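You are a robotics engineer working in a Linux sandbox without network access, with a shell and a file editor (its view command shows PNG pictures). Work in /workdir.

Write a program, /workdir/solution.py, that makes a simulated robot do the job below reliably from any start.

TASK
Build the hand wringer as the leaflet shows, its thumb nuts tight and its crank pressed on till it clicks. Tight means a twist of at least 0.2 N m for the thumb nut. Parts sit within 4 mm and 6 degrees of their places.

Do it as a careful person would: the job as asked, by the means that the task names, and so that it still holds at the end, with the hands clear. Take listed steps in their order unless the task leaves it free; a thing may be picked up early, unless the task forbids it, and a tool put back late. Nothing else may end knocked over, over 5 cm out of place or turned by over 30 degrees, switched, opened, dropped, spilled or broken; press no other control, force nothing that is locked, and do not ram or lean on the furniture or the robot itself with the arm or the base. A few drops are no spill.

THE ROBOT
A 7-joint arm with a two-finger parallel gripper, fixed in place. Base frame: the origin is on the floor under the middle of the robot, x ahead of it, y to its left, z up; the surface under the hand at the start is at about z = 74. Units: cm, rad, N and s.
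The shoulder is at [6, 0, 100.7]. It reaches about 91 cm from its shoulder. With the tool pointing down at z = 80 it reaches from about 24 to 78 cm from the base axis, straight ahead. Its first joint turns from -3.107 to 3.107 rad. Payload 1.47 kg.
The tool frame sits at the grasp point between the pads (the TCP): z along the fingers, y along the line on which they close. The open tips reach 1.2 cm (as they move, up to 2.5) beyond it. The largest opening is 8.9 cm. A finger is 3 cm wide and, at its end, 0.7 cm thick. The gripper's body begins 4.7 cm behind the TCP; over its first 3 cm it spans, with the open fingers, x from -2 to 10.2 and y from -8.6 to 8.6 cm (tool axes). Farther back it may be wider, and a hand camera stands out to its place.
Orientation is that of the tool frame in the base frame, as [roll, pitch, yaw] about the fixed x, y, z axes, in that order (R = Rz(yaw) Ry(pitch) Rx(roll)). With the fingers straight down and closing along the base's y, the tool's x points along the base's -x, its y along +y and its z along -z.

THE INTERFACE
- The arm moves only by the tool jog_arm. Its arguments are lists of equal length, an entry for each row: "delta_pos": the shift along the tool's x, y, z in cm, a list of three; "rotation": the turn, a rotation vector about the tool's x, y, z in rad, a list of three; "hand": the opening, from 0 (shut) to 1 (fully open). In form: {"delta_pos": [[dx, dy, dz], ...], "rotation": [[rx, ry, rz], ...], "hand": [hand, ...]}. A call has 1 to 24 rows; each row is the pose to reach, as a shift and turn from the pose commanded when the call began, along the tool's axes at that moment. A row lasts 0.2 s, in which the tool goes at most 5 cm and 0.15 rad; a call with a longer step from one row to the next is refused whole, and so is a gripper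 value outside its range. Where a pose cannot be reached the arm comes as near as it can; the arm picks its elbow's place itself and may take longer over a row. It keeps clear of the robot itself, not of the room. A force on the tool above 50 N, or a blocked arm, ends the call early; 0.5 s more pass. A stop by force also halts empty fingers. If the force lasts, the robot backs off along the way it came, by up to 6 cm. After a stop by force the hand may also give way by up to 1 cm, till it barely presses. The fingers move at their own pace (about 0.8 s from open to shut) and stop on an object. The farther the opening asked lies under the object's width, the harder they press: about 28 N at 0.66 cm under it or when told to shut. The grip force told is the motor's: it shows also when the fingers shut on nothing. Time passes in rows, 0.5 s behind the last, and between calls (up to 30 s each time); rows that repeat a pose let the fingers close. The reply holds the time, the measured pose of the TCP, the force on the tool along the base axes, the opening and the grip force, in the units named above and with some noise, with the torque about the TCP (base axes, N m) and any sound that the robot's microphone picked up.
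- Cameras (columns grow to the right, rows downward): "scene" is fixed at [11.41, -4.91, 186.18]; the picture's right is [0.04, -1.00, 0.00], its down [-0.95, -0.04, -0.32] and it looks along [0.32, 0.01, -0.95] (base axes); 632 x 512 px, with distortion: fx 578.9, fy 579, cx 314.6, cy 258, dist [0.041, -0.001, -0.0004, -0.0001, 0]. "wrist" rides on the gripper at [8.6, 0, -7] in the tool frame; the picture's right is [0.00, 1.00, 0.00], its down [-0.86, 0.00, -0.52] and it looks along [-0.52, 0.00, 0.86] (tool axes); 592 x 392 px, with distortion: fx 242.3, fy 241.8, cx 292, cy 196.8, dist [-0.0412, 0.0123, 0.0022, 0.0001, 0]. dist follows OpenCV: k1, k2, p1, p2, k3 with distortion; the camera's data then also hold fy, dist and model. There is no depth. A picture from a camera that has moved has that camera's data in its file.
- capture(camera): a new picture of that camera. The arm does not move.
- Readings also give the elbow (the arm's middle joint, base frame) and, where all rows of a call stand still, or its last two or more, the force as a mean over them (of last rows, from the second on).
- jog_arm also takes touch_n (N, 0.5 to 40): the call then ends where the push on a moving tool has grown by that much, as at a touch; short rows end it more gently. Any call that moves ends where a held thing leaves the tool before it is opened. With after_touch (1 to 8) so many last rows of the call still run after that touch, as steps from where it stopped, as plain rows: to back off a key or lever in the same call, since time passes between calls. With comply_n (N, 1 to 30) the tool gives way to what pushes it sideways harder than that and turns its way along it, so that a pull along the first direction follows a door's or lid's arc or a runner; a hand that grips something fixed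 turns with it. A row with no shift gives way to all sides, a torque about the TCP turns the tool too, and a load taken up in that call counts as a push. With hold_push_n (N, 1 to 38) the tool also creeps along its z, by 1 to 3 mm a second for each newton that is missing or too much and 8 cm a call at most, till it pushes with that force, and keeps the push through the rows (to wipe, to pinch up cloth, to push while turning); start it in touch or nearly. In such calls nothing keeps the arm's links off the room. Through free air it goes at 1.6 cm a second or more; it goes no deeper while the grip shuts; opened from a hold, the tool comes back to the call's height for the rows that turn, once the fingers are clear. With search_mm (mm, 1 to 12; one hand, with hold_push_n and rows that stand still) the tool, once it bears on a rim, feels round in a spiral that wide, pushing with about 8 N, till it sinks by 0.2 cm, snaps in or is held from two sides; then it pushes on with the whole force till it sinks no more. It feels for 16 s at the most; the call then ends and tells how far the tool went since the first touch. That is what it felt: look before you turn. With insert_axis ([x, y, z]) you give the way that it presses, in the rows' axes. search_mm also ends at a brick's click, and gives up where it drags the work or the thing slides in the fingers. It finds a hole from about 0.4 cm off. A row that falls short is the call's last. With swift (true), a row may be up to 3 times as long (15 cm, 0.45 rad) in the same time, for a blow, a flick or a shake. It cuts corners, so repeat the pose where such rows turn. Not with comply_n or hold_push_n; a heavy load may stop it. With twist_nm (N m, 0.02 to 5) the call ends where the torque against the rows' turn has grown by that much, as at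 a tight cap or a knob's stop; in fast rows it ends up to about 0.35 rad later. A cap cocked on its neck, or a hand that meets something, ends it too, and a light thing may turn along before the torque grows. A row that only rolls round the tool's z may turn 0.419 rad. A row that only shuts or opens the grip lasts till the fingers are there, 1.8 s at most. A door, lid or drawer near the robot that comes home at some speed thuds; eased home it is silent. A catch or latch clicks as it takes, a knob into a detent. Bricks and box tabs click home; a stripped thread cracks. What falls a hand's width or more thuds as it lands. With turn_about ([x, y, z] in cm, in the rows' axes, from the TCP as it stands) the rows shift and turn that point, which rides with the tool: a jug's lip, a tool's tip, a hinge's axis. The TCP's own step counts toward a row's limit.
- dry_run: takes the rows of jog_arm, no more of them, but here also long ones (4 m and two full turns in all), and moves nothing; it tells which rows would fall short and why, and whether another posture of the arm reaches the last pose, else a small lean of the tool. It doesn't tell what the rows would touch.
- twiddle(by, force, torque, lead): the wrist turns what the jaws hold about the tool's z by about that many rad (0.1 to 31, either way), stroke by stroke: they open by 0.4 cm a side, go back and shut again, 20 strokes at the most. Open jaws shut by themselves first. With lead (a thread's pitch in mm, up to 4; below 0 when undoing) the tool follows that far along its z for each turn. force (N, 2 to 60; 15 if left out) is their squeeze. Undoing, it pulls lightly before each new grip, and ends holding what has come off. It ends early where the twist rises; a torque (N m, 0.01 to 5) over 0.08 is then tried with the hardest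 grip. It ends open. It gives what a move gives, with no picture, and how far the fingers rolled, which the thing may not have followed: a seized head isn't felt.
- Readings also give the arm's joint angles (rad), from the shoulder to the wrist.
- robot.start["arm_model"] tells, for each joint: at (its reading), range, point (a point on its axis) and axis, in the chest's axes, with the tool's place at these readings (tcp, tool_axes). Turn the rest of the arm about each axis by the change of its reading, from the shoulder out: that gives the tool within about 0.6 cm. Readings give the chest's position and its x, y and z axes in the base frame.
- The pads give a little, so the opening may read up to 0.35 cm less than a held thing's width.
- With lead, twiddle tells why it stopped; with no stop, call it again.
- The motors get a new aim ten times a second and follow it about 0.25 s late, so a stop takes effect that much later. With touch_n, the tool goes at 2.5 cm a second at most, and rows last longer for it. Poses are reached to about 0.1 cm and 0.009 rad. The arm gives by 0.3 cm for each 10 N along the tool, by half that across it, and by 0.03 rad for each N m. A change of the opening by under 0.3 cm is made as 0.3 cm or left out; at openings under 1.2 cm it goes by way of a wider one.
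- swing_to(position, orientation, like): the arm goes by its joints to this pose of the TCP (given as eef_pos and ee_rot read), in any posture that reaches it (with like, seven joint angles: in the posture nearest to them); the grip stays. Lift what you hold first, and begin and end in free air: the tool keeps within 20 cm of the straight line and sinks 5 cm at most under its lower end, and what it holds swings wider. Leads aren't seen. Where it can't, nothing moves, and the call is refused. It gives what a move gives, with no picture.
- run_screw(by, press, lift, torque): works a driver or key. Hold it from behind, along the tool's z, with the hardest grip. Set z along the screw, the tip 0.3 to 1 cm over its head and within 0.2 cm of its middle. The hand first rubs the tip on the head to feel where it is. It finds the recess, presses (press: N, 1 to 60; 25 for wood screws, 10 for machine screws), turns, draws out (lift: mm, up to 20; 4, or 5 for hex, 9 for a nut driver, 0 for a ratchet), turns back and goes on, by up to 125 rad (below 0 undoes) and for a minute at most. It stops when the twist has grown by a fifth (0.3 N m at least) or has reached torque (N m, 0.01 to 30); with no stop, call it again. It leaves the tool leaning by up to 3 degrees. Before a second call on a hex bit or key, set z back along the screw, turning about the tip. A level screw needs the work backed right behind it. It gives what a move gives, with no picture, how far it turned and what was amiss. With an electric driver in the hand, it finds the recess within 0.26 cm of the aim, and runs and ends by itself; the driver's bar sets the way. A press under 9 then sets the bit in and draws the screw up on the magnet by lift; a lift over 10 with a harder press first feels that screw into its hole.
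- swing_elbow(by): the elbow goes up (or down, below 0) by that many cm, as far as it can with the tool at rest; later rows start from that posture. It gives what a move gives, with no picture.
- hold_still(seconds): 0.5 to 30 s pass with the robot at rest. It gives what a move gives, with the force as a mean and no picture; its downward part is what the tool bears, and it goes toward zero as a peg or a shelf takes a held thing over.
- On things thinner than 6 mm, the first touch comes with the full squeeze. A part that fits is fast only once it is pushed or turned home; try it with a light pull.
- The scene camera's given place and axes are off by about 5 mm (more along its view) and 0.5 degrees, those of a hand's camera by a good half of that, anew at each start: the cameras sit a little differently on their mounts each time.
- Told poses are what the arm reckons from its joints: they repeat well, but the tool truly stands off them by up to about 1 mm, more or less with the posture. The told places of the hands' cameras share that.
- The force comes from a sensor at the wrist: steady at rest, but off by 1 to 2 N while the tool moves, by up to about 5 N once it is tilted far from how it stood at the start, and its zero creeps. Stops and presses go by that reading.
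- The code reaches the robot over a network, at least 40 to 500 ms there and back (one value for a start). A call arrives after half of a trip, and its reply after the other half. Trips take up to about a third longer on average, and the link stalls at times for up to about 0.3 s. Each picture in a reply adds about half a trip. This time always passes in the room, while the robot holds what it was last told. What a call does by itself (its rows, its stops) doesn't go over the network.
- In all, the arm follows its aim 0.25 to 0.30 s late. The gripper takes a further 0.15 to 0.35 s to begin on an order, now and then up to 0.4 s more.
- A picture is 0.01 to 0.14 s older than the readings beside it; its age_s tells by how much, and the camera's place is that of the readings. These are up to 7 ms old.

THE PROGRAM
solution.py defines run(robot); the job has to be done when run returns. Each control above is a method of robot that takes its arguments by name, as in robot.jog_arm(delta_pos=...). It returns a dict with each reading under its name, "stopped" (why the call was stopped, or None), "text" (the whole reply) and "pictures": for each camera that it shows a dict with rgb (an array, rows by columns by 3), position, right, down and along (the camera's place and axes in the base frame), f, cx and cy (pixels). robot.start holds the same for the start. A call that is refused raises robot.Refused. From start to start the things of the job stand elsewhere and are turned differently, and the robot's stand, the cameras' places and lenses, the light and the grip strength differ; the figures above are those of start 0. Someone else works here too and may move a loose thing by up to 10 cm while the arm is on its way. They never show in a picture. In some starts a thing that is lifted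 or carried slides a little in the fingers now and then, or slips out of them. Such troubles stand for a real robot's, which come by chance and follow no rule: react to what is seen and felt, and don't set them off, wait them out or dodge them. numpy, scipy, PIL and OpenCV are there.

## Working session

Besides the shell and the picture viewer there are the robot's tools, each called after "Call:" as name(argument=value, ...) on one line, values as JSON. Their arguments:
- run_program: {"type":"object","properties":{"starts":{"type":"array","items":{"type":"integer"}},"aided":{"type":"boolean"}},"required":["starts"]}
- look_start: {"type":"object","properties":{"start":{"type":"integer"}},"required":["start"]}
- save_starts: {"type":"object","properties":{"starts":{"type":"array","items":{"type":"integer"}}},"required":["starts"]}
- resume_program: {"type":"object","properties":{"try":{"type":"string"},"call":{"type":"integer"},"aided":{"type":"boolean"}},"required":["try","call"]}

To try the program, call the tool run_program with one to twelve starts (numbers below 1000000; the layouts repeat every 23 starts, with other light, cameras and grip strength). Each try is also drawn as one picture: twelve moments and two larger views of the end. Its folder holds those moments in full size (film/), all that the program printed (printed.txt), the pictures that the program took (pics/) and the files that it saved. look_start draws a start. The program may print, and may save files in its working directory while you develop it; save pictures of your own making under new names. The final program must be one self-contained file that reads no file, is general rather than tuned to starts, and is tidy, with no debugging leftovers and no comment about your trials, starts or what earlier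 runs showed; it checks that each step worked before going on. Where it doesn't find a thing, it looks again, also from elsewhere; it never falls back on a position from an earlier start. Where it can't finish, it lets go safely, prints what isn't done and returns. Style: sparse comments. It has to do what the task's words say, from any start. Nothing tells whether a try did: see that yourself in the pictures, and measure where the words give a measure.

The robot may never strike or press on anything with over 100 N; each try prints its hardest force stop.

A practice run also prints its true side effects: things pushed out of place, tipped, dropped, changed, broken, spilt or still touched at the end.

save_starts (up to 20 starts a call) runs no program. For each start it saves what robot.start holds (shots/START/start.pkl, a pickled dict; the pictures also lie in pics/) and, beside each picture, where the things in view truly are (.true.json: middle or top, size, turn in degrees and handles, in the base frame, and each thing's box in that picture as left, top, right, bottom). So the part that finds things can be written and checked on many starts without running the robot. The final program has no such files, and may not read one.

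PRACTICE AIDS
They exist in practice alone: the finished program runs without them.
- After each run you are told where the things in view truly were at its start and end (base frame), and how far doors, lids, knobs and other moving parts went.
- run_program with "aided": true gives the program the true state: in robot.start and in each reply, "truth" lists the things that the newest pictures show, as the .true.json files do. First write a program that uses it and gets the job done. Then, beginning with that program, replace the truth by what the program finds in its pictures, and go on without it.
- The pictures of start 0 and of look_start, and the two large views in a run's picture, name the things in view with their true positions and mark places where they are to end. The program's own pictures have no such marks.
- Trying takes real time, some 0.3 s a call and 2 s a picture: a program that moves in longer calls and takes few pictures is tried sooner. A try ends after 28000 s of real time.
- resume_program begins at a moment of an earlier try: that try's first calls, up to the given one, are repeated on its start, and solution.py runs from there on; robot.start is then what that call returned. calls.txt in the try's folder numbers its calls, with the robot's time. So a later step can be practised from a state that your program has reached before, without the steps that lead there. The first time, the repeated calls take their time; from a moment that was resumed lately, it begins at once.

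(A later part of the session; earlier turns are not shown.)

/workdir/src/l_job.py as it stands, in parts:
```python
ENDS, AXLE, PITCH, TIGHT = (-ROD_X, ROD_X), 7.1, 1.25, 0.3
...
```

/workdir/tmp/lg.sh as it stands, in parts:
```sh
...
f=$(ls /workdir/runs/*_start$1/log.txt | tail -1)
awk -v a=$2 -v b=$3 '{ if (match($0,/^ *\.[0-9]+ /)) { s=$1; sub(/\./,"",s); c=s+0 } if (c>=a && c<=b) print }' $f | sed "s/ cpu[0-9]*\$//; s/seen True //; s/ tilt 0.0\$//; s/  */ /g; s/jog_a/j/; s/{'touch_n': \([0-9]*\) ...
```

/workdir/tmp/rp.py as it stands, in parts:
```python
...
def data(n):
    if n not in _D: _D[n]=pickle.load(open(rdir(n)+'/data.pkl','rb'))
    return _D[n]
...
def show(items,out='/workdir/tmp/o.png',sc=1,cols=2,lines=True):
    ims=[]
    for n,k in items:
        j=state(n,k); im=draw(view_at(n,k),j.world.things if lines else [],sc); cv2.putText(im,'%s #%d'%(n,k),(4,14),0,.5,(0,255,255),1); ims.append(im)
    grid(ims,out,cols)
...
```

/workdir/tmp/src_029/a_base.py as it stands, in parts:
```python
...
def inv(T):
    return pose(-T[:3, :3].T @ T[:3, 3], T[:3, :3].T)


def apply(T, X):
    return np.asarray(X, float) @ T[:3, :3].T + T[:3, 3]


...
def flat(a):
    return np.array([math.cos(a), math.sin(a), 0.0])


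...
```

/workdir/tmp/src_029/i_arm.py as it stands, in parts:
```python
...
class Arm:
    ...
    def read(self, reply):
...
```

```bash
cd /workdir && for n in 289 270 272 273 274 291 283; do echo "== $n"; awk '/^STEP crank/{p=1} p' runs/030_start$n/log.txt | grep -E "^ *plan |memorise|check_load|press_on" | cut -c1-130; awk '/^STEP crank/{p=1} p&&/> to/{q=1} q{print} /press_on/{q=0}' runs/030_start$n/log.txt | grep jog | tail -5 | sed 's/jog_a 4 \[[^]]*\]//' | cut -c1-130; done
```

```text
== 289
 plan 3.2+0.8 w6.7/8.1/8.1 l-0/-36 p[ 1.8 -0.7 -2.3] drop 0.0 cpu1
  memorise d[ 0.04  0.01 -0.02] a[-0.18 -0.02 -0.09]  cpu0
  check_load True s0.61 d[-0.02  0.01  0.02] a[-0.12 -0.77 -0.08]  cpu0
  check_load True s0.59 d[ 0.05  0.   -0.  ] a[-0.05 -1.15  0.24]  cpu0
  press_on True left [-0.46 -0.6  -0.09] cpu0
   .614   t1799 [40.86, 58.21, 81.04] F [7.63, 22.04, -8.64] [-0.13, 0.02, 0.42] w 6.76  
   .615   t1801 [40.78, 58.1, 81.04] F [9.28, 24.87, -10.0] [-0.09, 0.09, 0.51] w 6.8  
   .616   t1802 [40.72, 58.04, 81.01] F [10.33, 27.28, -10.68] [-0.03, 0.1, 0.66] w 6.8  
   .617   t1804 [40.43, 56.92, 80.89] F [4.99, 18.36, -7.74] [-0.23, 0.0, -0.36] w 6.8 snap 
   .618 jog_a 1 [ 0.12 -0.28 -0.06]  t1805 [40.44, 56.92, 80.91] F [-0.4, 4.3, -3.1] [-0.25, -0.01, -0.38] w 6.8  
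== 270
 plan 1.6+0.6 w6.7/8.1/8.1 l0/-35 p[ 2.2 -0.7 -2.3] drop 0.0 cpu0
  memorise d[ 0.02 -0.01  0.01] a[-0.13  0.15  0.28]  cpu0
  check_load True s0.66 d[ 0.   -0.01 -0.03] a[-0.04 -0.85  0.1 ]  cpu0
  check_load True s0.69 d[-0.02 -0.    0.02] a[ 0.02  0.08 -0.07]  cpu0
  press_on True left [ 0.23  0.4  -0.07] cpu0
   .633   t2042 [29.76, 21.88, 80.91] F [0.8, 0.39, -2.53] [-0.19, 0.17, 0.24] w 6.8  
   .634   t2044 [29.85, 22.02, 80.83] F [0.28, 1.4, -2.53] [-0.15, 0.12, 0.22] w 6.8  
   .635   t2046 [29.93, 22.15, 80.85] F [-0.22, -0.35, -2.65] [-0.18, 0.14, 0.24] w 6.8  
   .636   t2048 [30.0, 22.24, 80.8] F [-0.98, -1.41, -2.74] [-0.29, 0.17, 0.04] w 6.8 snap 
   .637 jog_a 1 [-0.16  0.02  0.08]  t2049 [29.99, 22.23, 80.81] F [-1.0, -0.4, -2.0] [-0.2, 0.13, 0.1] w 6.8  
== 272
 plan 1.6+0.7 w6.7/8.1/8.1 l0/-36 p[ 2.2 -0.7 -2.3] drop 0.0 cpu0
  memorise d[-0.   -0.   -0.04] a[ 0.01 -0.13  0.06]  cpu0
  check_load True s0.72 d[ 0.04  0.01 -0.04] a[ 0.14 -0.2  -0.09]  cpu0
  check_load True s0.70 d[-0.01  0.    0.01] a[ 0.03  0.06 -0.06]  cpu0
  press_on True left [0.17 0.35 0.03] cpu0
   .612   t1826 [22.78, 33.43, 80.81] F [-0.6, 0.63, -2.5] [-0.03, -0.09, 0.02] w 6.8  
   .613   t1828 [22.85, 33.52, 80.81] F [-1.2, -0.57, -3.4] [-0.09, -0.08, 0.09] w 6.8  
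   .614   t1829 [22.91, 33.75, 80.85] F [-0.54, -1.19, -3.45] [-0.13, -0.08, 0.07] w 6.8  
   .615   t1831 [23.03, 33.91, 80.85] F [-0.92, -1.18, -3.84] [-0.26, 0.02, -0.11] w 6.8 snap 
   .616 jog_a 1 [-0.04 -0.    0.01]  t1832 [23.02, 33.92, 80.89] F [-0.6, 0.1, -3.7] [-0.09, -0.1, 0.0] w 6.8  
== 273
 plan NONE cpu1
 plan 1.3+0.0 w5.6/7.0/7.0 l-12/-12 p[ 3.7  0.  -4.6] drop 0.0 cpu2
  memorise d[0.03 0.   0.02] a[-0.02 -0.32  0.1 ]  cpu0
  check_load True s0.80 d[ 0.01  0.   -0.01] a[0.06 0.56 0.13]  cpu0
 plan 1.3+0.8 w6.7/8.1/8.1 l0/-36 p[ 2.2 -0.7 -2.3] drop 0.0 cpu0
  memorise d[ 0.04  0.   -0.02] a[-0.06  0.08  0.15]  cpu0
  check_load True s0.77 d[-0.01  0.    0.01] a[-0.14 -0.13 -0.24]  cpu0
  check_load True s0.78 d[-0.01  0.    0.  ] a[ 0.06  0.08 -0.  ]  cpu0
  press_on True left [0.31 0.13 0.03] cpu0
   .715   t1946 [24.68, 30.89, 80.8] F [-2.38, -0.62, 0.72] [-0.05, -0.26, -0.2] w 6.8  
   .716   t1948 [24.88, 30.89, 80.85] F [-2.39, -0.44, 0.36] [-0.05, -0.23, -0.19] w 6.8  
   .717   t1949 [25.03, 30.98, 80.82] F [-2.79, -0.6, 0.37] [-0.04, -0.22, -0.18] w 6.8  
   .718   t1951 [25.16, 31.05, 80.88] F [-4.52, -1.93, 2.23] [-0.08, -0.03, -0.27] w 6.8 snap 
   .719 jog_a 1 [-0.1  -0.03 -0.01]  t1952 [25.16, 31.06, 80.88] F [-3.1, -0.6, 1.0] [-0.07, -0.2, -0.21] w 6.8  
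== 274
 plan 3.4+0.9 w6.7/8.1/8.1 l0/-35 p[ 1.8 -0.7 -2.3] drop 0.0 cpu1
  memorise d[ 0.03  0.01 -0.04] a[-0.11  0.26 -0.04]  cpu0
  check_load True s0.66 d[-0.01 -0.01 -0.02] a[-0.02 -0.75  0.03]  cpu0
  check_load True s0.64 d[ 0.  0. -0.] a[ 0.03  0.14 -0.06]  cpu0
  press_on True left [0.31 0.36 0.  ] cpu0
   .634   t1893 [28.2, 23.97, 80.76] F [-0.27, -1.2, -1.52] [0.16, -0.03, -0.14] w 6.77  
   .635   t1894 [28.33, 24.03, 80.74] F [-0.75, -1.18, -1.09] [0.18, -0.03, -0.1] w 6.77  
   .636   t1896 [28.45, 24.21, 80.76] F [-1.37, -2.92, -1.46] [0.18, -0.02, -0.11] w 6.77  
   .637   t1898 [28.52, 24.31, 80.73] F [-2.64, -3.92, -0.69] [0.07, 0.1, -0.16] w 6.77 snap 
   .638 jog_a 1 [-0.16 -0.01  0.03]  t1899 [28.52, 24.31, 80.75] F [-1.6, -2.8, 0.3] [0.06, 0.15, -0.26] w 6.77  
== 291
 plan 1.4+0.7 w6.7/8.1/8.1 l0/36 p[ 2.2 -0.7 -2.3] drop 0.0 cpu0
  memorise d[-0.02 -0.01  0.01] a[-0.04 -0.19  0.26] terr [-0.01  0.02  0.13] tilt 90.0 cpu0
  check_load True s0.71 d[0.   0.02 0.09] a[ 0.19  4.56 -0.61]  cpu0
  check_load True s0.64 d[-0.    0.01 -0.  ] a[ 0.02 -0.09 -0.02]  cpu0
  press_on True left [ 0.45 -0.06  0.04] cpu0
   .597   t1876 [30.44, -3.18, 80.87] F [-1.14, -0.86, -0.74] [0.0, -0.09, -0.06] w 6.8  
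   .598   t1878 [30.57, -3.2, 80.83] F [-0.76, -0.16, -1.05] [0.01, -0.07, -0.05] w 6.8  
   .599   t1879 [30.74, -3.18, 80.82] F [-2.59, -1.75, -0.65] [0.01, -0.05, -0.05] w 6.8  
   .600   t1881 [30.85, -3.23, 80.85] F [-5.82, -1.89, 1.25] [0.07, 0.09, -0.16] w 6.8 snap 
   .601 jog_a 1 [-0.18  0.04 -0.05]  t1882 [30.85, -3.22, 80.86] F [-1.6, 0.0, 0.1] [0.03, 0.05, -0.17] w 6.8  
== 283
 plan NONE cpu1
 plan 1.0+0.1 w5.6/7.0/7.0 l-21/-21 p[ 3.7  0.  -4.6] drop 0.0 cpu1
  memorise d[-0.    0.03  0.03] a[ 0.    0.58 -0.1 ]  cpu0
  check_load True s0.76 d[-0.04 -0.01  0.04] a[ 0.15 -0.18 -0.03]  cpu0
 plan 1.5+0.2 w6.7/8.1/8.1 l12/12 p[ 2.1 -0.5 -2.3] drop 0.0 cpu0
  memorise d[ 0.05  0.   -0.01] a[-0.19  0.21 -0.08]  cpu0
  check_load True s0.79 d[ 0.01  0.01 -0.  ] a[-0.01 -0.27  0.11]  cpu0
  check_load True s0.80 d[ 0.02  0.   -0.01] a[-0.02 -0.23  0.02]  cpu0
  press_on True left [ 0.24 -0.18  0.01] cpu0
   .774   t1949 [21.81, 58.76, 82.69] F [-1.07, 7.92, -3.0] [-0.23, 0.07, -0.03] w 6.8  
   .775   t1950 [22.0, 58.52, 82.67] F [1.67, 2.22, -2.02] [-0.23, 0.1, -0.01] w 6.8  
   .776   t1952 [22.07, 58.47, 82.66] F [0.57, 2.48, -1.19] [-0.24, 0.06, -0.01] w 6.8  
   .777   t1953 [22.14, 58.41, 82.67] F [0.61, 6.09, -3.61] [-0.16, 0.1, -0.05] w 6.8 snap 
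   .778 jog_a 1 [ 0.14  0.09 -0.05]  t1954 [22.14, 58.41, 82.66] F [0.4, 3.2, -3.0] [-0.27, 0.06, -0.03] w 6.8  
```

```bash
cd /workdir && awk '/^STEP crank/{p=1} p' runs/030_start292/log.txt | sed 's/jog_a 4 \[[^]]*\]//; s/ cpu[0-9]*$//' | grep -v "snap #" | sed -n 8,62p | cut -c1-150
```

```text
 > pick
  .594 jog_a 3 [0. 0. 0.]  t1676 [68.05, 33.25, 87.99] F [-0.49, -0.6, 0.89] [0.1, -0.06, 0.0] w 8.08  
  .595 jog_a 5 [-0.66 -0.57  5.63]  t1677 [68.01, 33.82, 82.29] F [-0.5, -0.5, 0.4] [0.08, -0.08, -0.01] w 8.08  
  confirm True seen True s0.46 d[0.01 0.   0.02] a[ 0.51 -0.67  0.16] 
  .597 jog_a 5 [-0.    0.02  4.39] {'touch_n': 5} t1680 [68.02, 33.81, 77.93] F [-0.6, -0.8, 0.9] [0.13, -0.1, 0.0] w 8.08  
  .598  {'touch_n': 5} t1682 [67.97, 33.81, 77.36] F [-0.6, -0.5, 0.4] [0.08, -0.09, -0.01] w 8.08  
  .599 jog_a 3 [0. 0. 0.]  t1684 [68.04, 33.86, 77.41] F [-0.18, -0.34, 1.77] [0.08, -0.03, 0.0] w 6.79  
  memorise d[ 0.    0.02 -0.  ] a[-0.07  0.31 -0.04] 
  .601   t1685 [68.07, 33.85, 82.39] F [-0.6, -0.6, -0.3] [0.09, -0.08, -0.01] w 6.79  
 > mount
  .602 jog_a 6 [ -0.8    2.66 -13.69]  t1687 [65.37, 32.4, 95.99] F [-0.7, -0.1, -0.3] [0.02, -0.1, -0.02] w 6.79  
  .604 swing    t1689 [53.53, 49.97, 94.94] F [-0.4, -0.8, 0.0] [0.13, -0.02, 0.03] w 6.79  
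  .605 swing    t1691 [35.92, 64.35, 96.05] F [-0.6, -0.5, 0.1] [0.07, 0.02, 0.05] w 6.79  
  .606 jog_a 5 [ 0.05 -6.2   8.73]  t1693 [36.02, 64.26, 85.24] F [0.0, -0.4, -0.4] [0.05, 0.05, 0.03] w 6.79  
  .607 jog_a 2 [ 0.02 -2.48  3.49] {'touch_n': 12} t1695 [36.05, 64.25, 80.97] F [-0.1, -0.2, 0.3] [0.04, 0.08, 0.02] w 6.79  
  check_load True s0.69 d[ 0.01 -0.01  0.  ] a[-0.02 -0.78 -0.23] 
  track_bed False seen False s0.00 d[ 0.    0.01 -0.02] a[-0.  0.  0.]
  > find_bed ()
   .609  {'touch_n': 12} t1700 [41.47, 63.17, 87.86] F [-0.4, -0.5, -0.1] [0.07, 0.02, 0.05] w 6.79  
   .610 jog_a 3 [-0.01  6.38 -1.75]  t1701 [45.55, 62.33, 92.85] F [0.0, 0.0, 0.1] [0.02, 0.08, 0.02] w 6.79  
   track_bed False seen False s0.00 d[ 0.09 -0.06  0.03] a[-0.   -0.   -0.05]
   .612 jog_a 2 [-0.02  1.74 -2.45]  t1703 [45.59, 62.34, 95.9] F [-0.1, -0.1, -0.2] [0.02, 0.03, 0.01] w 6.79  
   .613 swing    t1706 [32.92, 28.36, 104.36] F [-0.4, -0.1, -0.5] [0.03, -0.04, 0.01] w 6.79  
   .615 swing    t1708 [33.0, 60.42, 104.41] F [-0.8, -0.4, -0.3] [0.06, -0.09, 0.02] w 6.79  
   .617 swing    t1712 [50.07, 49.33, 104.37] F [-0.4, -0.6, -0.2] [0.07, -0.09, -0.04] w 6.79  
   .619 swing    t1715 [20.84, 36.09, 104.37] F [-0.3, -0.5, 0.0] [0.04, -0.08, -0.03] w 6.79  
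  find_bed []
  .621 swing    t1719 [36.18, 64.22, 96.14] F [-0.3, -0.7, 0.1] [0.11, 0.04, 0.08] w 6.75  
  .622 jog_a 5 [-0.1  -6.19  8.74]  t1721 [36.22, 64.2, 85.37] F [-0.2, -0.4, -0.3] [0.06, 0.03, 0.04] w 6.75  
  .623 jog_a 2 [-0.04 -2.48  3.5 ] {'touch_n': 12} t1723 [36.23, 64.2, 81.11] F [-0.2, -0.5, -0.3] [0.07, 0.02, 0.05] w 6.75  
  check_load True s0.63 d[-0.11  0.02  0.01] a[-0.42 -3.88  0.58] 
  track_bed False seen False s0.00 d[-0.01 -0.    0.  ] a[0.   0.   0.01]
  .625 jog_a 1 [0.02 0.   0.06] {'touch_n': 12} t1725 [36.15, 64.28, 81.05] F [-0.4, -0.3, -0.1] [0.04, 0.02, 0.02] w 6.75  
  check_load True s0.63 d[ 0.06  0.01 -0.05] a[-0.23 -0.14  0.17] 
  track_bed False seen False s0.00 d[-0.   -0.01  0.01] a[ 0. -0.  0.]
  > to [35.75 61.72 80.99]
   .627 jog_a 3 [-0.76 -0.   -0.  ]  t1726 [36.11, 63.44, 81.01] F [-0.34, -0.56, -0.34] [0.05, 0.05, 0.03] w 6.75  
   .628   t1728 [36.04, 63.32, 81.0] F [-0.2, -0.39, -0.14] [0.06, 0.05, 0.04] w 6.75  
   .629   t1729 [36.08, 63.08, 81.05] F [-0.23, -0.49, -0.01] [0.07, 0.06, 0.03] w 6.75  
   .630   t1731 [36.01, 62.94, 81.04] F [-0.34, 0.01, -0.36] [0.1, 0.05, 0.07] w 6.75  
   .631   t1732 [35.97, 62.74, 80.95] F [0.08, 1.36, -0.9] [0.13, 0.08, 0.09] w 6.75  
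   .632   t1734 [35.92, 62.6, 80.99] F [0.35, 2.68, -2.08] [0.11, 0.06, 0.11] w 6.75  
   .633   t1735 [35.87, 62.61, 81.04] F [1.4, 6.71, -3.43] [0.18, 0.07, 0.24] w 6.75  
   .634   t1737 [35.79, 62.55, 81.07] F [2.63, 10.47, -4.09] [0.19, 0.1, 0.34] w 6.75  
   .635   t1738 [35.73, 62.51, 81.06] F [3.4, 12.35, -4.66] [0.24, 0.13, 0.41] w 6.75  
   .636   t1740 [35.63, 62.4, 81.11] F [3.75, 15.02, -5.39] [0.3, 0.14, 0.5] w 6.75  
   .637   t1741 [35.56, 62.32, 81.08] F [4.48, 17.31, -6.2] [0.31, 0.17, 0.55] w 6.75  
   .638   t1743 [35.49, 62.25, 81.08] F [4.9, 19.25, -7.25] [0.3, 0.21, 0.63] w 6.75  
   .639   t1744 [35.42, 62.13, 81.14] F [5.72, 21.3, -7.69] [0.33, 0.23, 0.72] w 6.75  
   .640   t1746 [35.38, 62.02, 81.16] F [5.76, 22.73, -7.05] [0.32, 0.19, 0.78] w 6.75  
   .641   t1747 [35.37, 61.99, 81.15] F [6.84, 25.73, -8.36] [0.35, 0.23, 0.87] w 6.75  
   .642   t1749 [35.35, 60.99, 81.04] F [1.99, 12.25, -5.12] [0.12, 0.19, 0.26] w 6.75  
  press_on False left [-0.4  -0.73  0.05]
  .643   t1750 [36.23, 64.16, 81.08] F [-0.3, -0.6, 0.1] [0.09, 0.04, 0.06] w 6.75  
  check_load True s0.59 d[ 0.18 -0.01  0.01] a[ 0.58  6.24 -0.39] 
```

```bash
cd /workdir && cat tmp/rp.py | head -70; for n in 292 271 275 276 287 289; do echo "== $n"; awk '/^STEP crank/{p=1} p' runs/030_start$n/log.txt | grep -E "snap #|^ *plan |check_load|track_bed|press_on|find_bed|!!" | sed 's/ cpu[0-9]*$//' | awk '/snap #/{printf "%s ", $2; next} {print}' | head -16 | cut -c1-130; done
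```

```text
exec(open('/workdir/tmp/dev.py').read())
class Fake:
    class Refused(Exception): pass
def rdir(n): return os.path.dirname(sorted(glob.glob('/workdir/runs/*_start%d/data.pkl'%n))[-1]) if isinstance(n,int) else '/workdir/runs/'+n
_D={}
def data(n):
    if n not in _D: _D[n]=pickle.load(open(rdir(n)+'/data.pkl','rb'))
    return _D[n]
def pics(n): return sorted(glob.glob(rdir(n)+'/pics/*.png'),key=lambda f:(int(os.path.basename(f).split('_')[0]),f))
def snap_of(n,k): return [s for s in data(n)['snaps'] if s['n']==k][0]
def view_at(n,k,mount=None,tone=None):
    s=snap_of(n,k); e=data(n)['end']
    v=View(dict(s['pic'],rgb=cv2.imread(pics(n)[k+1])[:,:,::-1]),e['mount'].copy() if mount is None else mount,s['shift'])
    v.hide_hand(s['width']); v.colours=colour_maps(v.rgb,e['tone']); return v
def state(n,k):
    s=snap_of(n,k) if k else data(n)['end']; r=Fake(); r.start=dict(data(n)['start']); r.start.update(s['reply'])
    r.start['pictures']={c:json.load(open('%s/pics/000_%s.json'%(rdir(n),c))) for c in ('wrist','scene')}
    job=Job(r); w,a,g=job.world,job.arm,job.sight; w.dropped=s['dropped']
    for name,T,score,seat,held in s['things']:
        t=Thing(KN[name],T); t.score,t.seat=score,seat; w.things.append(t)
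        if held: a.load,a.grasp=t,s['grasp']
    g.mount,g.tone,g.shift=s['mount'].copy(),s['tone'],s['shift']; job.todo=STEPS[len(STEPS)-s['todo']:]
    return job
def show(items,out='/workdir/tmp/o.png',sc=1,cols=2,lines=True):
    ims=[]
    for n,k in items:
        j=state(n,k); im=draw(view_at(n,k),j.world.things if lines else [],sc); cv2.putText(im,'%s #%d'%(n,k),(4,14),0,.5,(0,255,255),1); ims.append(im)
    grid(ims,out,cols)
def grid(ims,out='/workdir/tmp/o.png',cols=2):
    while len(ims)%cols: ims.append(0*ims[0])
    cv2.imwrite(out,np.vstack([np.hstack(ims[i:i+cols]) for i in range(0,len(ims),cols)]))
def big(v,things,t,sc=3,size=(200,130)):
    im=cv2.resize(v.rgb[:,:,::-1].astype(np.uint8),None,fx=sc,fy=sc,interpolation=cv2.INTER_CUBIC)
    for x in ([t] if t else []):
        p,_=x.kind.edges(apply(inv(x.T),v.eye)); X=apply(x.T,p); ok=(apply(inv(v.T),X)[:,2]>2)&v.inside(v.project(X))
        for o in things: ok&=o.entry(X,v.eye-X,-.06)>1
        for u in v.project(X[ok]): cv2.circle(im,tuple(int(c) for c in (u+.5)*sc-.5),1,(255,255,0),-1)
    c=(v.project(t.middle) if t else np.array([296,200]))*sc
    return cv2.getRectSubPix(im,(size[0]*sc,size[1]*sc),tuple(map(float,c)))
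== 292
#147 #148  plan 1.3+0.6 w6.7/8.1/8.1 l-0/35 p[ 2.2 -0.7 -2.3] drop 0.0
#149 #150 #151   check_load True s0.69 d[ 0.01 -0.01  0.  ] a[-0.02 -0.78 -0.23] 
  track_bed False seen False s0.00 d[ 0.    0.01 -0.02] a[-0.  0.  0.]
  > find_bed ()
#152    track_bed False seen False s0.00 d[ 0.09 -0.06  0.03] a[-0.   -0.   -0.05]
#153 #154 #155 #156   find_bed []
#157   check_load True s0.63 d[-0.11  0.02  0.01] a[-0.42 -3.88  0.58] 
  track_bed False seen False s0.00 d[-0.01 -0.    0.  ] a[0.   0.   0.01]
#158   check_load True s0.63 d[ 0.06  0.01 -0.05] a[-0.23 -0.14  0.17] 
  track_bed False seen False s0.00 d[-0.   -0.01  0.01] a[ 0. -0.  0.]
  press_on False left [-0.4  -0.73  0.05]
#159   check_load True s0.59 d[ 0.18 -0.01  0.01] a[ 0.58  6.24 -0.39] 
  track_bed False seen False s0.00 d[0. 0. 0.] a[0. 0. 0.]
  > find_bed ()
#160    track_bed False seen False s0.00 d[-0.01 -0.01 -0.02] a[-0.  -0.  -0.1]
#161 #162 #163 #164   find_bed []
== 271
#129 #130  plan 1.3+0.2 w6.7/8.1/8.1 l12/12 p[ 2.1 -0.5 -2.3] drop 0.0
#131 #132 #133   check_load True s0.82 d[ 0. -0. -0.] a[-0.06 -0.02 -0.03] 
  track_bed False seen False s0.00 d[0.06 0.02 0.01] a[ 0.   -0.    0.03]
  > find_bed ()
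#134    track_bed False seen False s0.00 d[0.05 0.01 0.02] a[ 0.   -0.    0.03]
#135 #136 #137 #138   find_bed []
#139   check_load True s0.42 d[ 0.08 -0.   -0.04] a[ 0.05 -0.68  0.03] 
  track_bed False seen False s0.00 d[0.02 0.03 0.04] a[-0. -0.  0.]
  press_on False left [0.04 0.22 0.27]
#140   check_load True s0.48 d[-0.19  0.01  0.25] a[-0.04 -5.68  0.19] 
  track_bed False seen False s0.00 d[0.01 0.04 0.05] a[-0.   -0.   -0.01]
  > find_bed ()
#141    track_bed False seen False s0.00 d[0.02 0.   0.01] a[-0.   -0.    0.03]
#142 #143 #144 #145   find_bed []
#146   check_load False s0.28 d[0. 0. 0.] a[0. 0. 0.] 
  track_bed False seen False s0.00 d[ 0. -0. -0.] a[ 0. -0.  0.]
== 275
#144 #145  plan 1.7+0.2 w6.7/8.1/8.1 l12/12 p[ 2.1 -0.5 -2.3] drop 0.0
#146 #147 #148   check_load True s0.79 d[ 0.03 -0.   -0.02] a[-0.24 -0.14 -0.21] 
  track_bed False seen False s0.00 d[-0.04 -0.07  0.05] a[-0.   -0.   -0.05]
  > find_bed ()
#149    track_bed False seen False s0.00 d[ 0.01 -0.04 -0.02] a[-0.    0.    0.04]
#150 #151 #152 #153   find_bed []
#154   check_load True s0.77 d[ 0.  0. -0.] a[-0.03 -0.13 -0.03] 
  track_bed False seen False s0.00 d[-0.03 -0.02  0.03] a[-0.   -0.    0.01]
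  press_on False left [-0.41  0.05  0.12]
#155   check_load True s0.59 d[-0.05 -0.01 -0.03] a[0.38 2.84 0.35] 
  track_bed False seen False s0.00 d[-0.03 -0.03  0.03] a[-0.   -0.    0.01]
  > find_bed ()
#156    track_bed False seen False s0.00 d[ 0.02 -0.04 -0.06] a[-0.    0.   -0.01]
#157 #158 #159 #160   find_bed []
#161   check_load True s0.78 d[ 0.24  0.02 -0.  ] a[-0.15 -3.64 -0.51] 
  track_bed False seen False s0.00 d[ 0.03 -0.04 -0.05] a[-0.  0. -0.]
== 276
#131 #132  plan 1.6+0.2 w6.7/8.1/8.1 l12/12 p[ 2.1 -0.5 -2.3] drop 0.0
#133 #134 #135   check_load True s0.87 d[ 0.04  0.   -0.03] a[-0.15  0.   -0.1 ] 
  track_bed False seen False s0.00 d[-0.03  0.    0.02] a[-0.   -0.    0.04]
  > find_bed ()
#136    track_bed False seen False s0.00 d[-0.02 -0.03 -0.01] a[-0.   -0.    0.08]
#137 #138 #139 #140   find_bed []
#141   check_load True s0.89 d[-0. -0.  0.] a[-0.05 -0.15 -0.02] 
  track_bed False seen False s0.00 d[-0.   -0.02 -0.02] a[-0.    0.    0.01]
  press_on False left [-0.21  0.2   0.21]
#142   check_load True s0.51 d[-0.07 -0.04  0.  ] a[0.27 3.18 0.23] 
  track_bed False seen False s0.00 d[-0.01 -0.02 -0.02] a[-0.  0. -0.]
  > find_bed ()
#143    track_bed False seen False s0.00 d[-0.04 -0.04 -0.03] a[-0.    0.    0.03]
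#144 #145 #146 #147   find_bed []
#148   check_load True s0.51 d[-0.01  0.   -0.01] a[-0.05  0.06  0.08] 
  track_bed False seen False s0.00 d[-0.04 -0.04 -0.02] a[-0.  0.  0.]
== 287
#162 #163  plan 1.8+0.3 w6.7/8.1/8.1 l12/12 p[ 2.1 -0.5 -2.3] drop 0.0
#164 #165 #166   check_load True s0.79 d[ 0.02  0.   -0.  ] a[-0.13 -0.42 -0.02] terr [0.   0.05 0.11] tilt 90.0
  track_bed False seen False s0.00 d[-0.03 -0.08  0.  ] a[-0.   -0.    0.01]
  > find_bed ()
#167    track_bed False seen False s0.00 d[ 0.01 -0.03 -0.01] a[-0.    0.   -0.03]
#168 #169 #170 #171   find_bed []
#172   check_load True s0.81 d[ 0.01  0.   -0.  ] a[-0.04 -0.17  0.03] terr [ 0.05 -0.05  0.08] tilt 90.0
  track_bed False seen False s0.00 d[ 0.05  0.05 -0.04] a[ 0.    0.   -0.01]
  press_on False left [1.19 0.01 0.04]
#173   check_load True s0.80 d[ 0. -0.  0.] a[-0.02 -0.03 -0.02] terr [-0.01 -0.01  0.09] tilt 90.0
  track_bed False seen False s0.00 d[ 0.04  0.03 -0.04] a[0.   0.   0.01]
  > find_bed ()
#174    track_bed False seen False s0.00 d[ 0.02 -0.04 -0.04] a[-0.    0.   -0.08]
#175 #176 #177   !! find_bed Lost the crank slipped out of the fingers
#178 #179 #180 #181 #182 #183 #184 #185 #186 #187 #188 #189 #190 #191 #192 #193 #194 #195 #196 #197 #198 #199 #200 #201 #202 #203 
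 !! search Trouble the crank is nowhere to be seen
== 289
#136 #137  plan 3.2+0.8 w6.7/8.1/8.1 l-0/-36 p[ 1.8 -0.7 -2.3] drop 0.0
#138 #139 #140   check_load True s0.61 d[-0.02  0.01  0.02] a[-0.12 -0.77 -0.08] 
  track_bed False seen False s0.00 d[-0.01  0.02 -0.04] a[-0.    0.    0.02]
  > find_bed ()
#141    track_bed False seen False s0.00 d[ 0.05  0.02 -0.02] a[-0.   -0.   -0.03]
#142 #143 #144 #145   find_bed []
#146   check_load True s0.59 d[ 0.05  0.   -0.  ] a[-0.05 -1.15  0.24] 
  track_bed False seen False s0.00 d[-0.   -0.01  0.01] a[0.   0.   0.01]
  press_on True left [-0.46 -0.6  -0.09]
```

```bash
cd /workdir && export OMP_NUM_THREADS=1 OPENBLAS_NUM_THREADS=1 && cat > tmp/t51.py <<'EOF'
__name__='x'
exec(open('/workdir/tmp/rp.py').read())
def stub_err(n,s):
    tr=[t for sn in data(n)['snaps'] if sn['todo']==1 for t in sn['truth'] if t['name']=='drive roller']
    if not tr: return None
    t=tr[0]; bed=[x[1] for x in s['things'] if x[0]=='bed'][0]
    c=np.array(t['centre']); 
    return t,apply(inv(bed),c),bed
for n in (292,271,275,276,287,289,270,272,273,274,291,283):
    S=[s for s in data(n)['snaps'] if s['todo']==1]
    out=[]; last=None
    for s in S[:22]:
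        r=stub_err(n,s)
        if r is None: continue
        t,loc,bed=r
        a=math.radians(t['turn'] if 'turn' in t else t['yaw'])+math.pi/2
        ax=flat(a); ax*=np.sign(ax@bed[:3,0])
        p=np.array(t['centre']); p=p+ax*(15.5-loc[0]); e=apply(inv(bed),p)-[15.5,0,AXLE]
        v=tuple(e[1:].round(2))
        if v!=last: out.append('#%d %s'%(s['n'],np.array(v))); last=v
    print(n,'cx %.2f'%loc[0],' '.join(out[:6]))
print(t)
show([(292,151),(271,133),(275,148),(276,135),(287,166),(270,data(270)['snaps'][-1]['n'])],lines=False)
EOF
python3 tmp/t51.py 2>&1 | tail -20; for n in 270 272 273 274 291 283; do awk '/^STEP crank/{p=1} p' runs/030_start$n/log.txt | grep track_bed | tail -1 | cut -c1-80; done
```

```text
292 cx 2.05 #147 [-0.18 -0.07] #157 [ 0.  -0.2] #165 [-0.07 -0.33]
271 cx 1.73 #129 [0.29 0.04] #139 [ 0.44 -0.1 ] #146 [ 0.45 -0.13]
275 cx 1.76 #144 [-0.19 -0.09] #154 [ 0.09 -0.2 ] #161 [ 0.1  -0.31]
276 cx 1.88 #131 [-0.22  0.07] #141 [-0.16 -0.17] #148 [-0.21 -0.34]
287 cx 1.58 #162 [-0.15  0.25] #172 [0.07 0.14]
289 cx 1.70 #136 [ 0.01 -0.12] #146 [ 0.15 -0.22]
270 cx 1.54 #150 [-0.25  0.11] #160 [-0.24 -0.04]
272 cx 1.72 #138 [-0.01  0.02] #148 [ 0.   -0.05]
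273 cx 1.68 #165 [-0.32  0.02] #180 [-0.16  0.  ]
274 cx 1.50 #142 [-0.03  0.11] #152 [-0.09  0.06]
291 cx 1.70 #139 [-0.12 -0.03] #149 [-0.18 -0.  ]
283 cx 1.76 #171 [-0.04 -0.01] #186 [-0.27 -0.1 ]
{'name': 'drive roller', 'centre': [33.2, 47.4, 81.1], 'size': [4.0, 4.0, 29.3], 'yaw': 36.0, 'tilt': 90, 'foot_top_z': [78.8, 83.4]}
  track_bed False seen False s0.00 d[ 0.01  0.07 -0.02] a[ 0.   -0.   -0.02] cpu
  track_bed False seen False s0.00 d[ 0.01 -0.01  0.  ] a[-0.   -0.    0.03] cpu
  track_bed False seen False s0.00 d[ 0.04  0.01 -0.01] a[ 0.   -0.    0.01] cpu
  track_bed False seen False s0.00 d[-0.02  0.02  0.  ] a[ 0.    0.   -0.05] cpu
  track_bed False seen False s0.00 d[-0.07  0.03  0.03] a[ 0.    0.   -0.08] cpu
  track_bed False seen False s0.00 d[0.1  0.02 0.01] a[ 0.   -0.    0.05] cpu0
```

View /workdir/tmp/o.png

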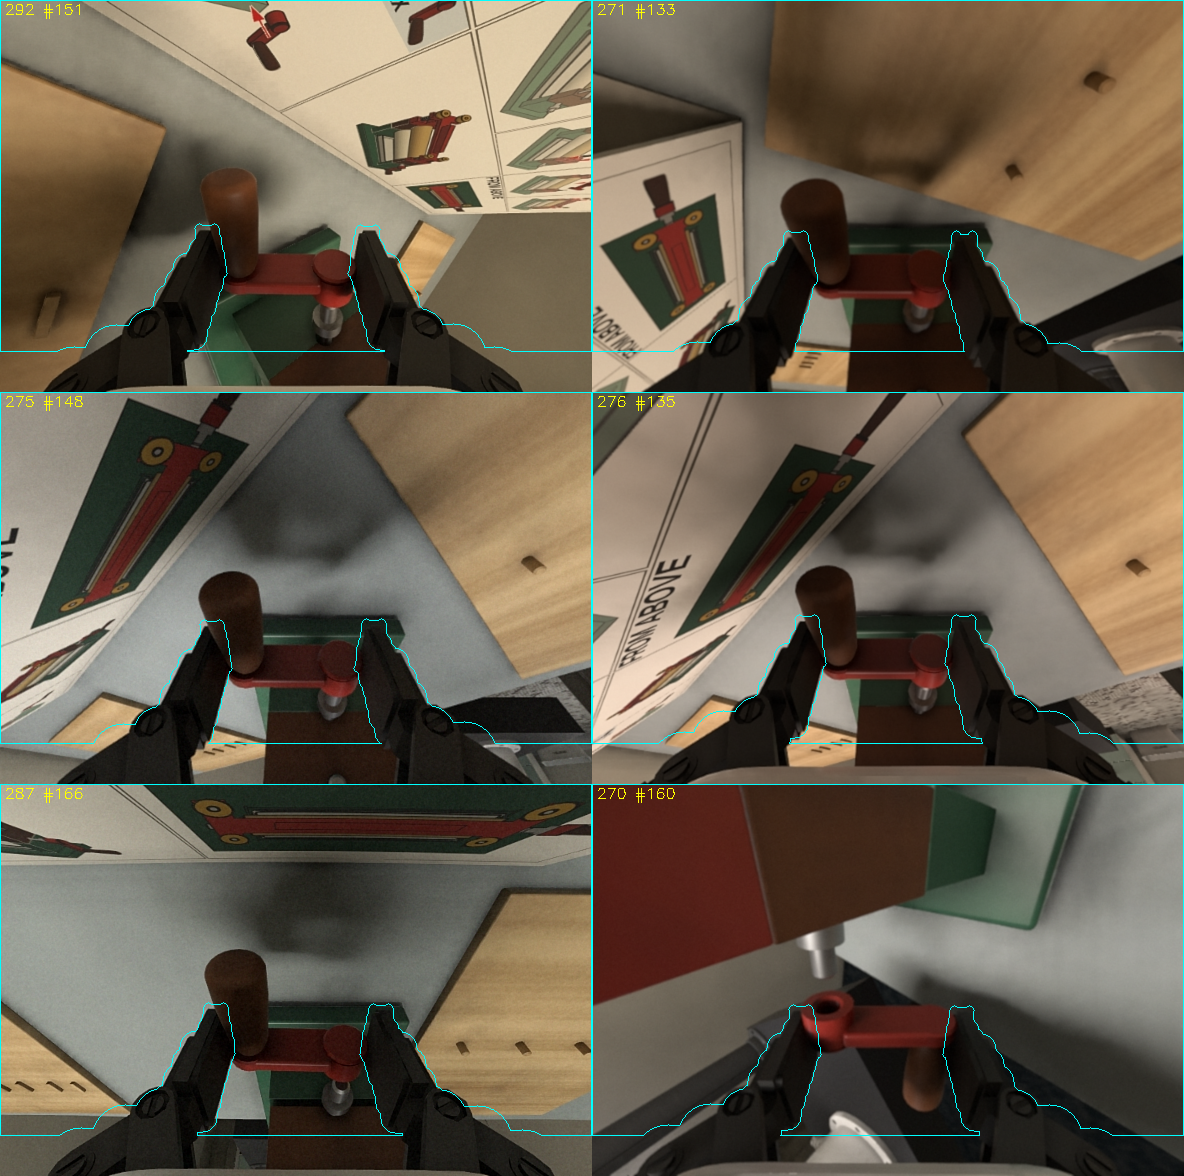

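```bash
cd /workdir && for n in 289 292 270 271 272 273 274 275 276 287 291 283; do echo "== $n"; grep -E "^ *(tighten|check_seat|start_thread)|twidd" runs/030_start$n/log.txt | awk '/start_thread/{printf "\n  st %s", $NF==""?"":$(NF-1); p=1; next} p&&/twidd/{match($0,/fingers rolled., [0-9.-]+/); printf " roll%s", substr($0,RSTART+16,RLENGTH-16); next} p&&/tighten/{printf " %s left%s", $2,$(NF-1); next} p&&/check_seat/{match($0,/s[0-9.-]+ d\[[^]]*\]/); printf " %s", substr($0,RSTART,RLENGTH); match($0,/terr \[[^]]*\]/); if (RSTART) printf " %s", substr($0,RSTART,RLENGTH)}' | tr -s ' ' | cut -c1-170; echo; done | grep -v '^$'
```

```text
== 289
 st 0.72] roll 18.5 roll 15.708 roll 2.304 True left0.05] s0.59 d[ 0.12 -0.05 -0.04] terr [-4.26 8.61 16.23]
 st 0.64] roll 18.326 roll 15.708 roll 2.217 True left-0.06] s0.61 d[ 0.12 -0.03 0.04] terr [-3.07 32.35 16.28]
 st 0.74] roll 18.151 roll 15.708 roll 2.304 True left0.04] s0.64 d[0.1 0.01 0.01] terr [-9.99 10.32 16.2 ]
 st 0.72] roll 18.5 roll 15.533 roll 2.321 True left-0.04] s0.68 d[ 0.13 0.03 -0.07] terr [-0.13 0.01 0.08]
== 292
 st 0.84] roll 18.326 roll 15.882 roll 1.902 True left0.14] s0.65 d[ 0.1 -0.05 0.05] terr [-0.12 -0. 0. ]
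 st 0.58] roll 18.151 roll 15.533 roll 2.321 True left-0.18] s0.62 d[ 0.03 -0.03 0.16] terr [-1.37 23.69 -0. ]
 st 0.78] roll 18.675 roll 15.708 roll 1.885 True left0.03] s0.67 d[0.12 0.09 0.14] terr [-5.92 1.12 0.06]
 st 0.68] roll 18.675 roll 15.708 roll 1.902 True left0.02] s0.64 d[ 0.14 -0.03 -0.04] terr [ 4.33 22.63 0.04]
== 270
 st 0.78] roll 18.675 roll 15.533 roll 2.321 True left0.01] s0.60 d[ 0.07 -0.1 0.12] terr [-13.97 20.51 15.23]
 st 0.81] roll 18.5 roll 15.533 roll 3.438 True left0.08] s0.69 d[ 0.09 -0.08 0.03] terr [ 0.04 0.02 -0.03]
 st 0.75] roll 18.5 roll 15.533 roll 2.321 True left-0.05] s0.65 d[ 0.1 -0.12 -0.05] terr [ 0. 0.03 -0.05]
 st ] roll 18.85 roll 15.708 roll 5.934 roll 5.48 True left0.06] s0.60 d[ 0.07 -0.01 0.31] terr [-17.63 -15.91 -0.14]
== 271
 st 0.88] roll 18.675 roll 15.708 roll 1.885 True left0.13] s0.58 d[ 0.1 -0.03 0.01] terr [ 9.31 25.39 16.18]
 st ] roll 17.977 roll 15.708 roll 2.409 True left0.09] s0.63 d[ 0. -0.14 0.11] terr [23.37 6.21 16.16]
 st 0.94] roll 9.111 False left1.03] s0.21 d[ 0.06 -0. -0.02] terr [-0.09 0.01 -0.56] roll 18.5 roll 8.517 True left-0.16] s0.61 d[ 0.01 -0.09 0.07] terr [-0.09 0.01 -0.0
 st 0.85] roll 18.151 roll 15.708 roll 2.304 True left0.13] s0.71 d[ 0.07 0. -0.01] terr [ 2.59 -23.61 -0.06]
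== 272
 st 0.87] roll 18.5 roll 15.708 roll 2.182 True left0.08] s0.58 d[ 0.08 -0.11 0.12] terr [-0.09 0.1 -0.12]
 st 0.73] roll 18.326 roll 16.057 roll 1.798 True left0.05] s0.57 d[ 0.1 -0.11 0.03] terr [-33.12 3.11 15.27]
 st ] roll 18.675 roll 15.533 roll 2.286 True left-0.13] s0.60 d[-0. 0.02 0.1 ] terr [ 5.3 -2.98 -0.02]
 st 0.74] roll 17.977 roll 15.708 roll 2.304 True left0.06] s0.62 d[ 0.06 -0.01 0.17] terr [-16.47 -17.19 -0.04]
== 273
 st 0.83] roll 18.675 roll 15.708 roll 1.885 True left-0.12] s0.54 d[0.16 0.06 0.07] terr [-6.9 15.88 16.21]
 st 0.93] roll 18.675 roll 15.708 roll 3.368 True left0.15] s0.48 d[0.09 0.06 0.01] terr [-26.83 2.99 16.17]
 st 1.02] roll 18.151 roll 15.708 roll 3.595 True left0.24] s0.59 d[0.14 0.11 0.05] terr [-0.25 -0.07 -0. ]
 st 0.87] roll 18.5 roll 15.708 roll 5.253 True left0.07] s0.54 d[-0.03 0.16 0.03] terr [-23.83 -1.7 -0.04]
== 274
 st 0.87] roll 19.024 roll 15.708 roll 1.868 True left0.14] s0.60 d[ 0.02 -0.02 0.21] terr [-8.65 16.45 16.06]
 st 0.88] roll 18.5 roll 15.882 roll 1.868 True left0.12] s0.58 d[-0. 0.03 0.19] terr [ 0.09 -0.01 -0.15]
 st 0.89] roll 18.675 roll 15.533 roll 2.286 True left0.16] s0.58 d[-0.06 0. 0.08] terr [16.04 16.63 -0.12]
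 st 0.98] roll 18.675 roll 15.882 roll 3.892 True left0.18] s0.62 d[ 0.07 -0.06 0.2 ] terr [-4.3 4.21 -0.14]
== 275
 st 0.72] roll 12.27 True left0.51] s0.42 d[ 0. -0.04 0.19] terr [-29.8 7.36 15.38]
 st 0.75] roll 18.5 roll 15.708 roll 0.82 True left0.02] s0.69 d[-0.04 -0. 0.18] terr [-6.81 13.67 15.37]
 st 0.89] roll 13.858 True left0.73] s0.38 d[-0.02 -0.04 -0.01] terr [ 0.05 0.05 -0.49]
 st 0.86] roll 17.977 roll 15.708 roll 1.484 True left0.16] s0.73 d[-0.08 -0.16 -0.04] terr [23.15 -5.76 -0.45]
== 276
 st 0.85] roll 17.977 roll 15.708 roll 2.339 True left0.01] s0.64 d[-0.06 -0.07 0.08] terr [-12.22 24.38 16.16]
 st 0.76] roll 18.326 roll 15.708 roll 2.339 True left0.08] s0.66 d[ 0.08 -0.07 0.01] terr [ 8.1 12.25 16.16]
 st 0.77] roll 16.232 roll 12.566 roll 7.662 True left0.09] s0.67 d[ 0.04 -0.06 0.07] terr [-8. 28.59 16.16]
 st 0.78] roll 18.326 roll 15.708 roll 2.339 True left0.11] s0.70 d[-0.01 0.06 0.04] terr [ 0.01 -0.04 -0.09]
== 287
 st ] roll 17.104 roll 15.533 roll 2.566 True left0.15] s0.63 d[0.02 0.01 0.17] terr [ 0.05 -0.01 -0.06]
 st 0.89] roll 13.718 roll 0.175 True left] s0.52 d[ 0. -0.02 0.3 ] terr [ 0.09 0.05 -0.44]
 st 0.75] roll 17.977 roll 15.533 roll 1.484 True left0.11] s0.58 d[0.05 0.02 0.17] terr [ 0.05 0.03 -0.03]
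 st 0.79] roll 14.486 True left0.54] s0.67 d[-0.02 -0. 0.1 ] terr [23.06 0.26 0.03]
== 291
 st ] roll 18.675 roll 15.708 roll 1.885 True left-0.03] s0.63 d[ 0.13 -0.06 0.01] terr [ 5.06 17.04 16.19]
 st 0.74] roll 16.074 roll 12.392 roll 8.081 True left-0.03] s0.63 d[ 0.04 -0.01 0.09] terr [-17.82 10.97 16.18]
 st 0.74] roll 18.326 roll 15.708 roll 3.316 True left-0.03] s0.68 d[-0.09 0.02 -0.05] terr [ 0.11 -0.12 -0.02]
 st 0.84] roll 17.802 roll 16.057 roll 2.426 True left0.09] s0.64 d[ 0.01 -0.11 0.21] terr [ 0.1 -0.02 -0.01]
== 283
 st 0.85] roll 18.326 roll 15.708 roll 2.217 True left0.14] s0.60 d[-0.06 0.05 0.04] terr [-6.27 14.73 15.25]
 st ] roll 18.5 roll 15.533 roll 2.321 True left0.09] s0.63 d[0.01 0.03 0.06] terr [ 0.01 -0.11 -0. ]
 st 0.93] roll 18.5 roll 15.708 roll 5.131 True left-0.03] s0.64 d[-0.01 0.06 0.06] terr [ 13.6 -18.68 0.04]
 st 0.93] roll 18.675 roll 15.533 roll 2.391 True left0.01] s0.56 d[-0.04 0.07 0.12] terr [ 4.99 3.47 -0. ]
```

```bash
cd /workdir && awk '/^STEP drive/{p=1} /^STEP wooden/{p=0} p' runs/030_start287/log.txt | grep -v "snap #" | sed 's/ cpu[0-9]*$//; s/{.touch_n.: \([0-9]*\)}/T\1/' | tail -22 | cut -c1-190; sed -n '/^def make_pedestal/,/^def make_bridge/p' src/d_kinds.py
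```

```text
  .192 jog_a 3 [0. 0. 0.]  t368 [48.03, 38.24, 78.56] F [-0.07, 0.14, 0.01] [-0.04, 0.4, 0.02] w 3.96  
  memorise d[-0.    0.   -0.04] a[ 0.02 -0.04 -0.07] terr [ 0.05 -0.03 -0.05] tilt 90.0
  .194 jog_a 4 [ 1.06  0.   -5.06]  t370 [48.02, 38.19, 83.73] F [0.3, 0.5, -5.0] [-0.04, -0.02, -0.01] w 3.96  
 > mount
  .195 jog_a 7 [  3.08   0.   -14.68]  t372 [48.01, 38.12, 98.64] F [0.1, 0.3, -5.0] [-0.02, -0.04, -0.01] w 3.96  
  .196 swing    t374 [42.84, 7.12, 98.67] F [0.1, 0.6, -4.7] [-0.06, -0.04, -0.01] w 3.96  
  .197 jog_a 2 [-0.63 -0.01  2.92]  t375 [42.91, 7.16, 95.73] F [0.1, 0.4, -4.6] [-0.02, -0.02, -0.01] w 3.96  
  check_load True s0.76 d[ 0.    0.01 -0.01] a[ 0.02  0.61 -0.08] terr [ 0.07 -0.05 -0.07] tilt 90.0
  track_bed True seen True s0.64 d[-0.03 -0.01  0.01] a[ 0.    0.   -0.06]
  > to [42.9   7.1  82.76]
   .199 jog_a 13 [-2.52  0.   11.68] T6 t381 [42.86, 7.07, 83.73] F [0.0, 0.5, -4.6] [-0.04, -0.04, -0.01] w 3.96  
   .200 jog_a 12 [-0.26 -0.01  1.27] T6 t383 [42.94, 7.05, 83.22] F [0.4, 0.5, -3.7] [0.0, -0.16, 0.02] w 3.96  row 8: TOUCH; the commanded pose now lies on the row's line, as far along as t
   > wiggle
    .201 jog_a 24 [-0.07  0.04  0.07]  t389 [42.84, 7.02, 83.19] F [0.1, 0.5, -4.0] [-0.01, -0.11, 0.03] w 3.96  
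    .202 jog_a 22 [0.09 0.02 0.14]  t394 [42.9, 7.04, 83.09] F [-1.7, 0.4, -1.6] [-0.02, -0.26, 0.02] w 3.96  
   .203 jog_a 6 [-0.13 -0.01  0.54] T6 t395 [42.97, 7.04, 83.07] F [-0.1, 0.3, -2.6] [-0.03, -0.12, -0.01] w 3.96  row 3: TOUCH; the commanded pose now lies on the row's line, as far along a
  lower True left [ 0.07 -0.06  0.31]
  .204 jog_a 3 [0. 0. 0.]  t397 [42.99, 7.02, 82.99] F [-0.08, 0.35, -0.85] [-0.04, 0.02, -0.01] w 5.4  
  .205 jog_a 7 [  2.7   -0.03 -12.67]  t399 [43.04, 7.05, 96.05] F [0.3, 0.3, -0.5] [-0.03, 0.02, -0.01] w 5.4  
   track_bed True seen True s0.74 d[-0.   -0.02 -0.01] a[0.   0.   0.12]
  check_seat True seen True s0.77 d[ 0.02 -0.03 -0.12] a[-0.    0.67 -0.21] terr [-0.03  0.07 -0.31] tilt 89.0
step done
def make_pedestal():
    k = make_block("pedestal block", "green", 4.93, [4.93])
    k.rests.append(ry(math.pi))
    k.lookalike = pose((0, 0, 4.93), ry(math.pi))
    return k


def make_wood():
    k = make_block("wooden block", "brown", 4.03, [0, 4.03])
    k.twins += [rx(math.pi), ry(math.pi)]
    return k


def make_pressure():
    k = make_block("pressure block", "red", 1.72, [0])
    k.box((-1.03, -1.27, 1.03), (1.03, 1.27, 3.51))
    k.prism(rectangle(1.03, 1.25), 1.72, 3.51)
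    k.grips.append(Grip(0, 2.15, [(0, 0, 2.3)]))
    return k


def make_roller(name, colour, end):
    k = Kind(name, 1, colour, 0.5, axis=0)
    k.rod((0, 0, 0), 0, -9.68, 9.68, 2.0)
    k.rod((0, 0, 0), 0, -10.15, 10.15, 0.8, rings=())
    k.rod((0, 0, 0), 0, -12.87, end, 0.5)
    k.grips = [Grip(None, 4.0, [(0, 0, 0)], (1.5, 0.0), (1.0,))]
    return k


def make_drive():
    k = make_roller("drive roller", "pale", 16.2)
    k.rod((0, 0, 0), 0, 14.28, COLLAR, 0.85)
    k.twins, k.lookalike = [np.eye(3)], pose(R=rz(math.pi))
    return k


def make_idle():
    return make_roller("idle roller", "tan", 12.87)


def make_bridge():
```

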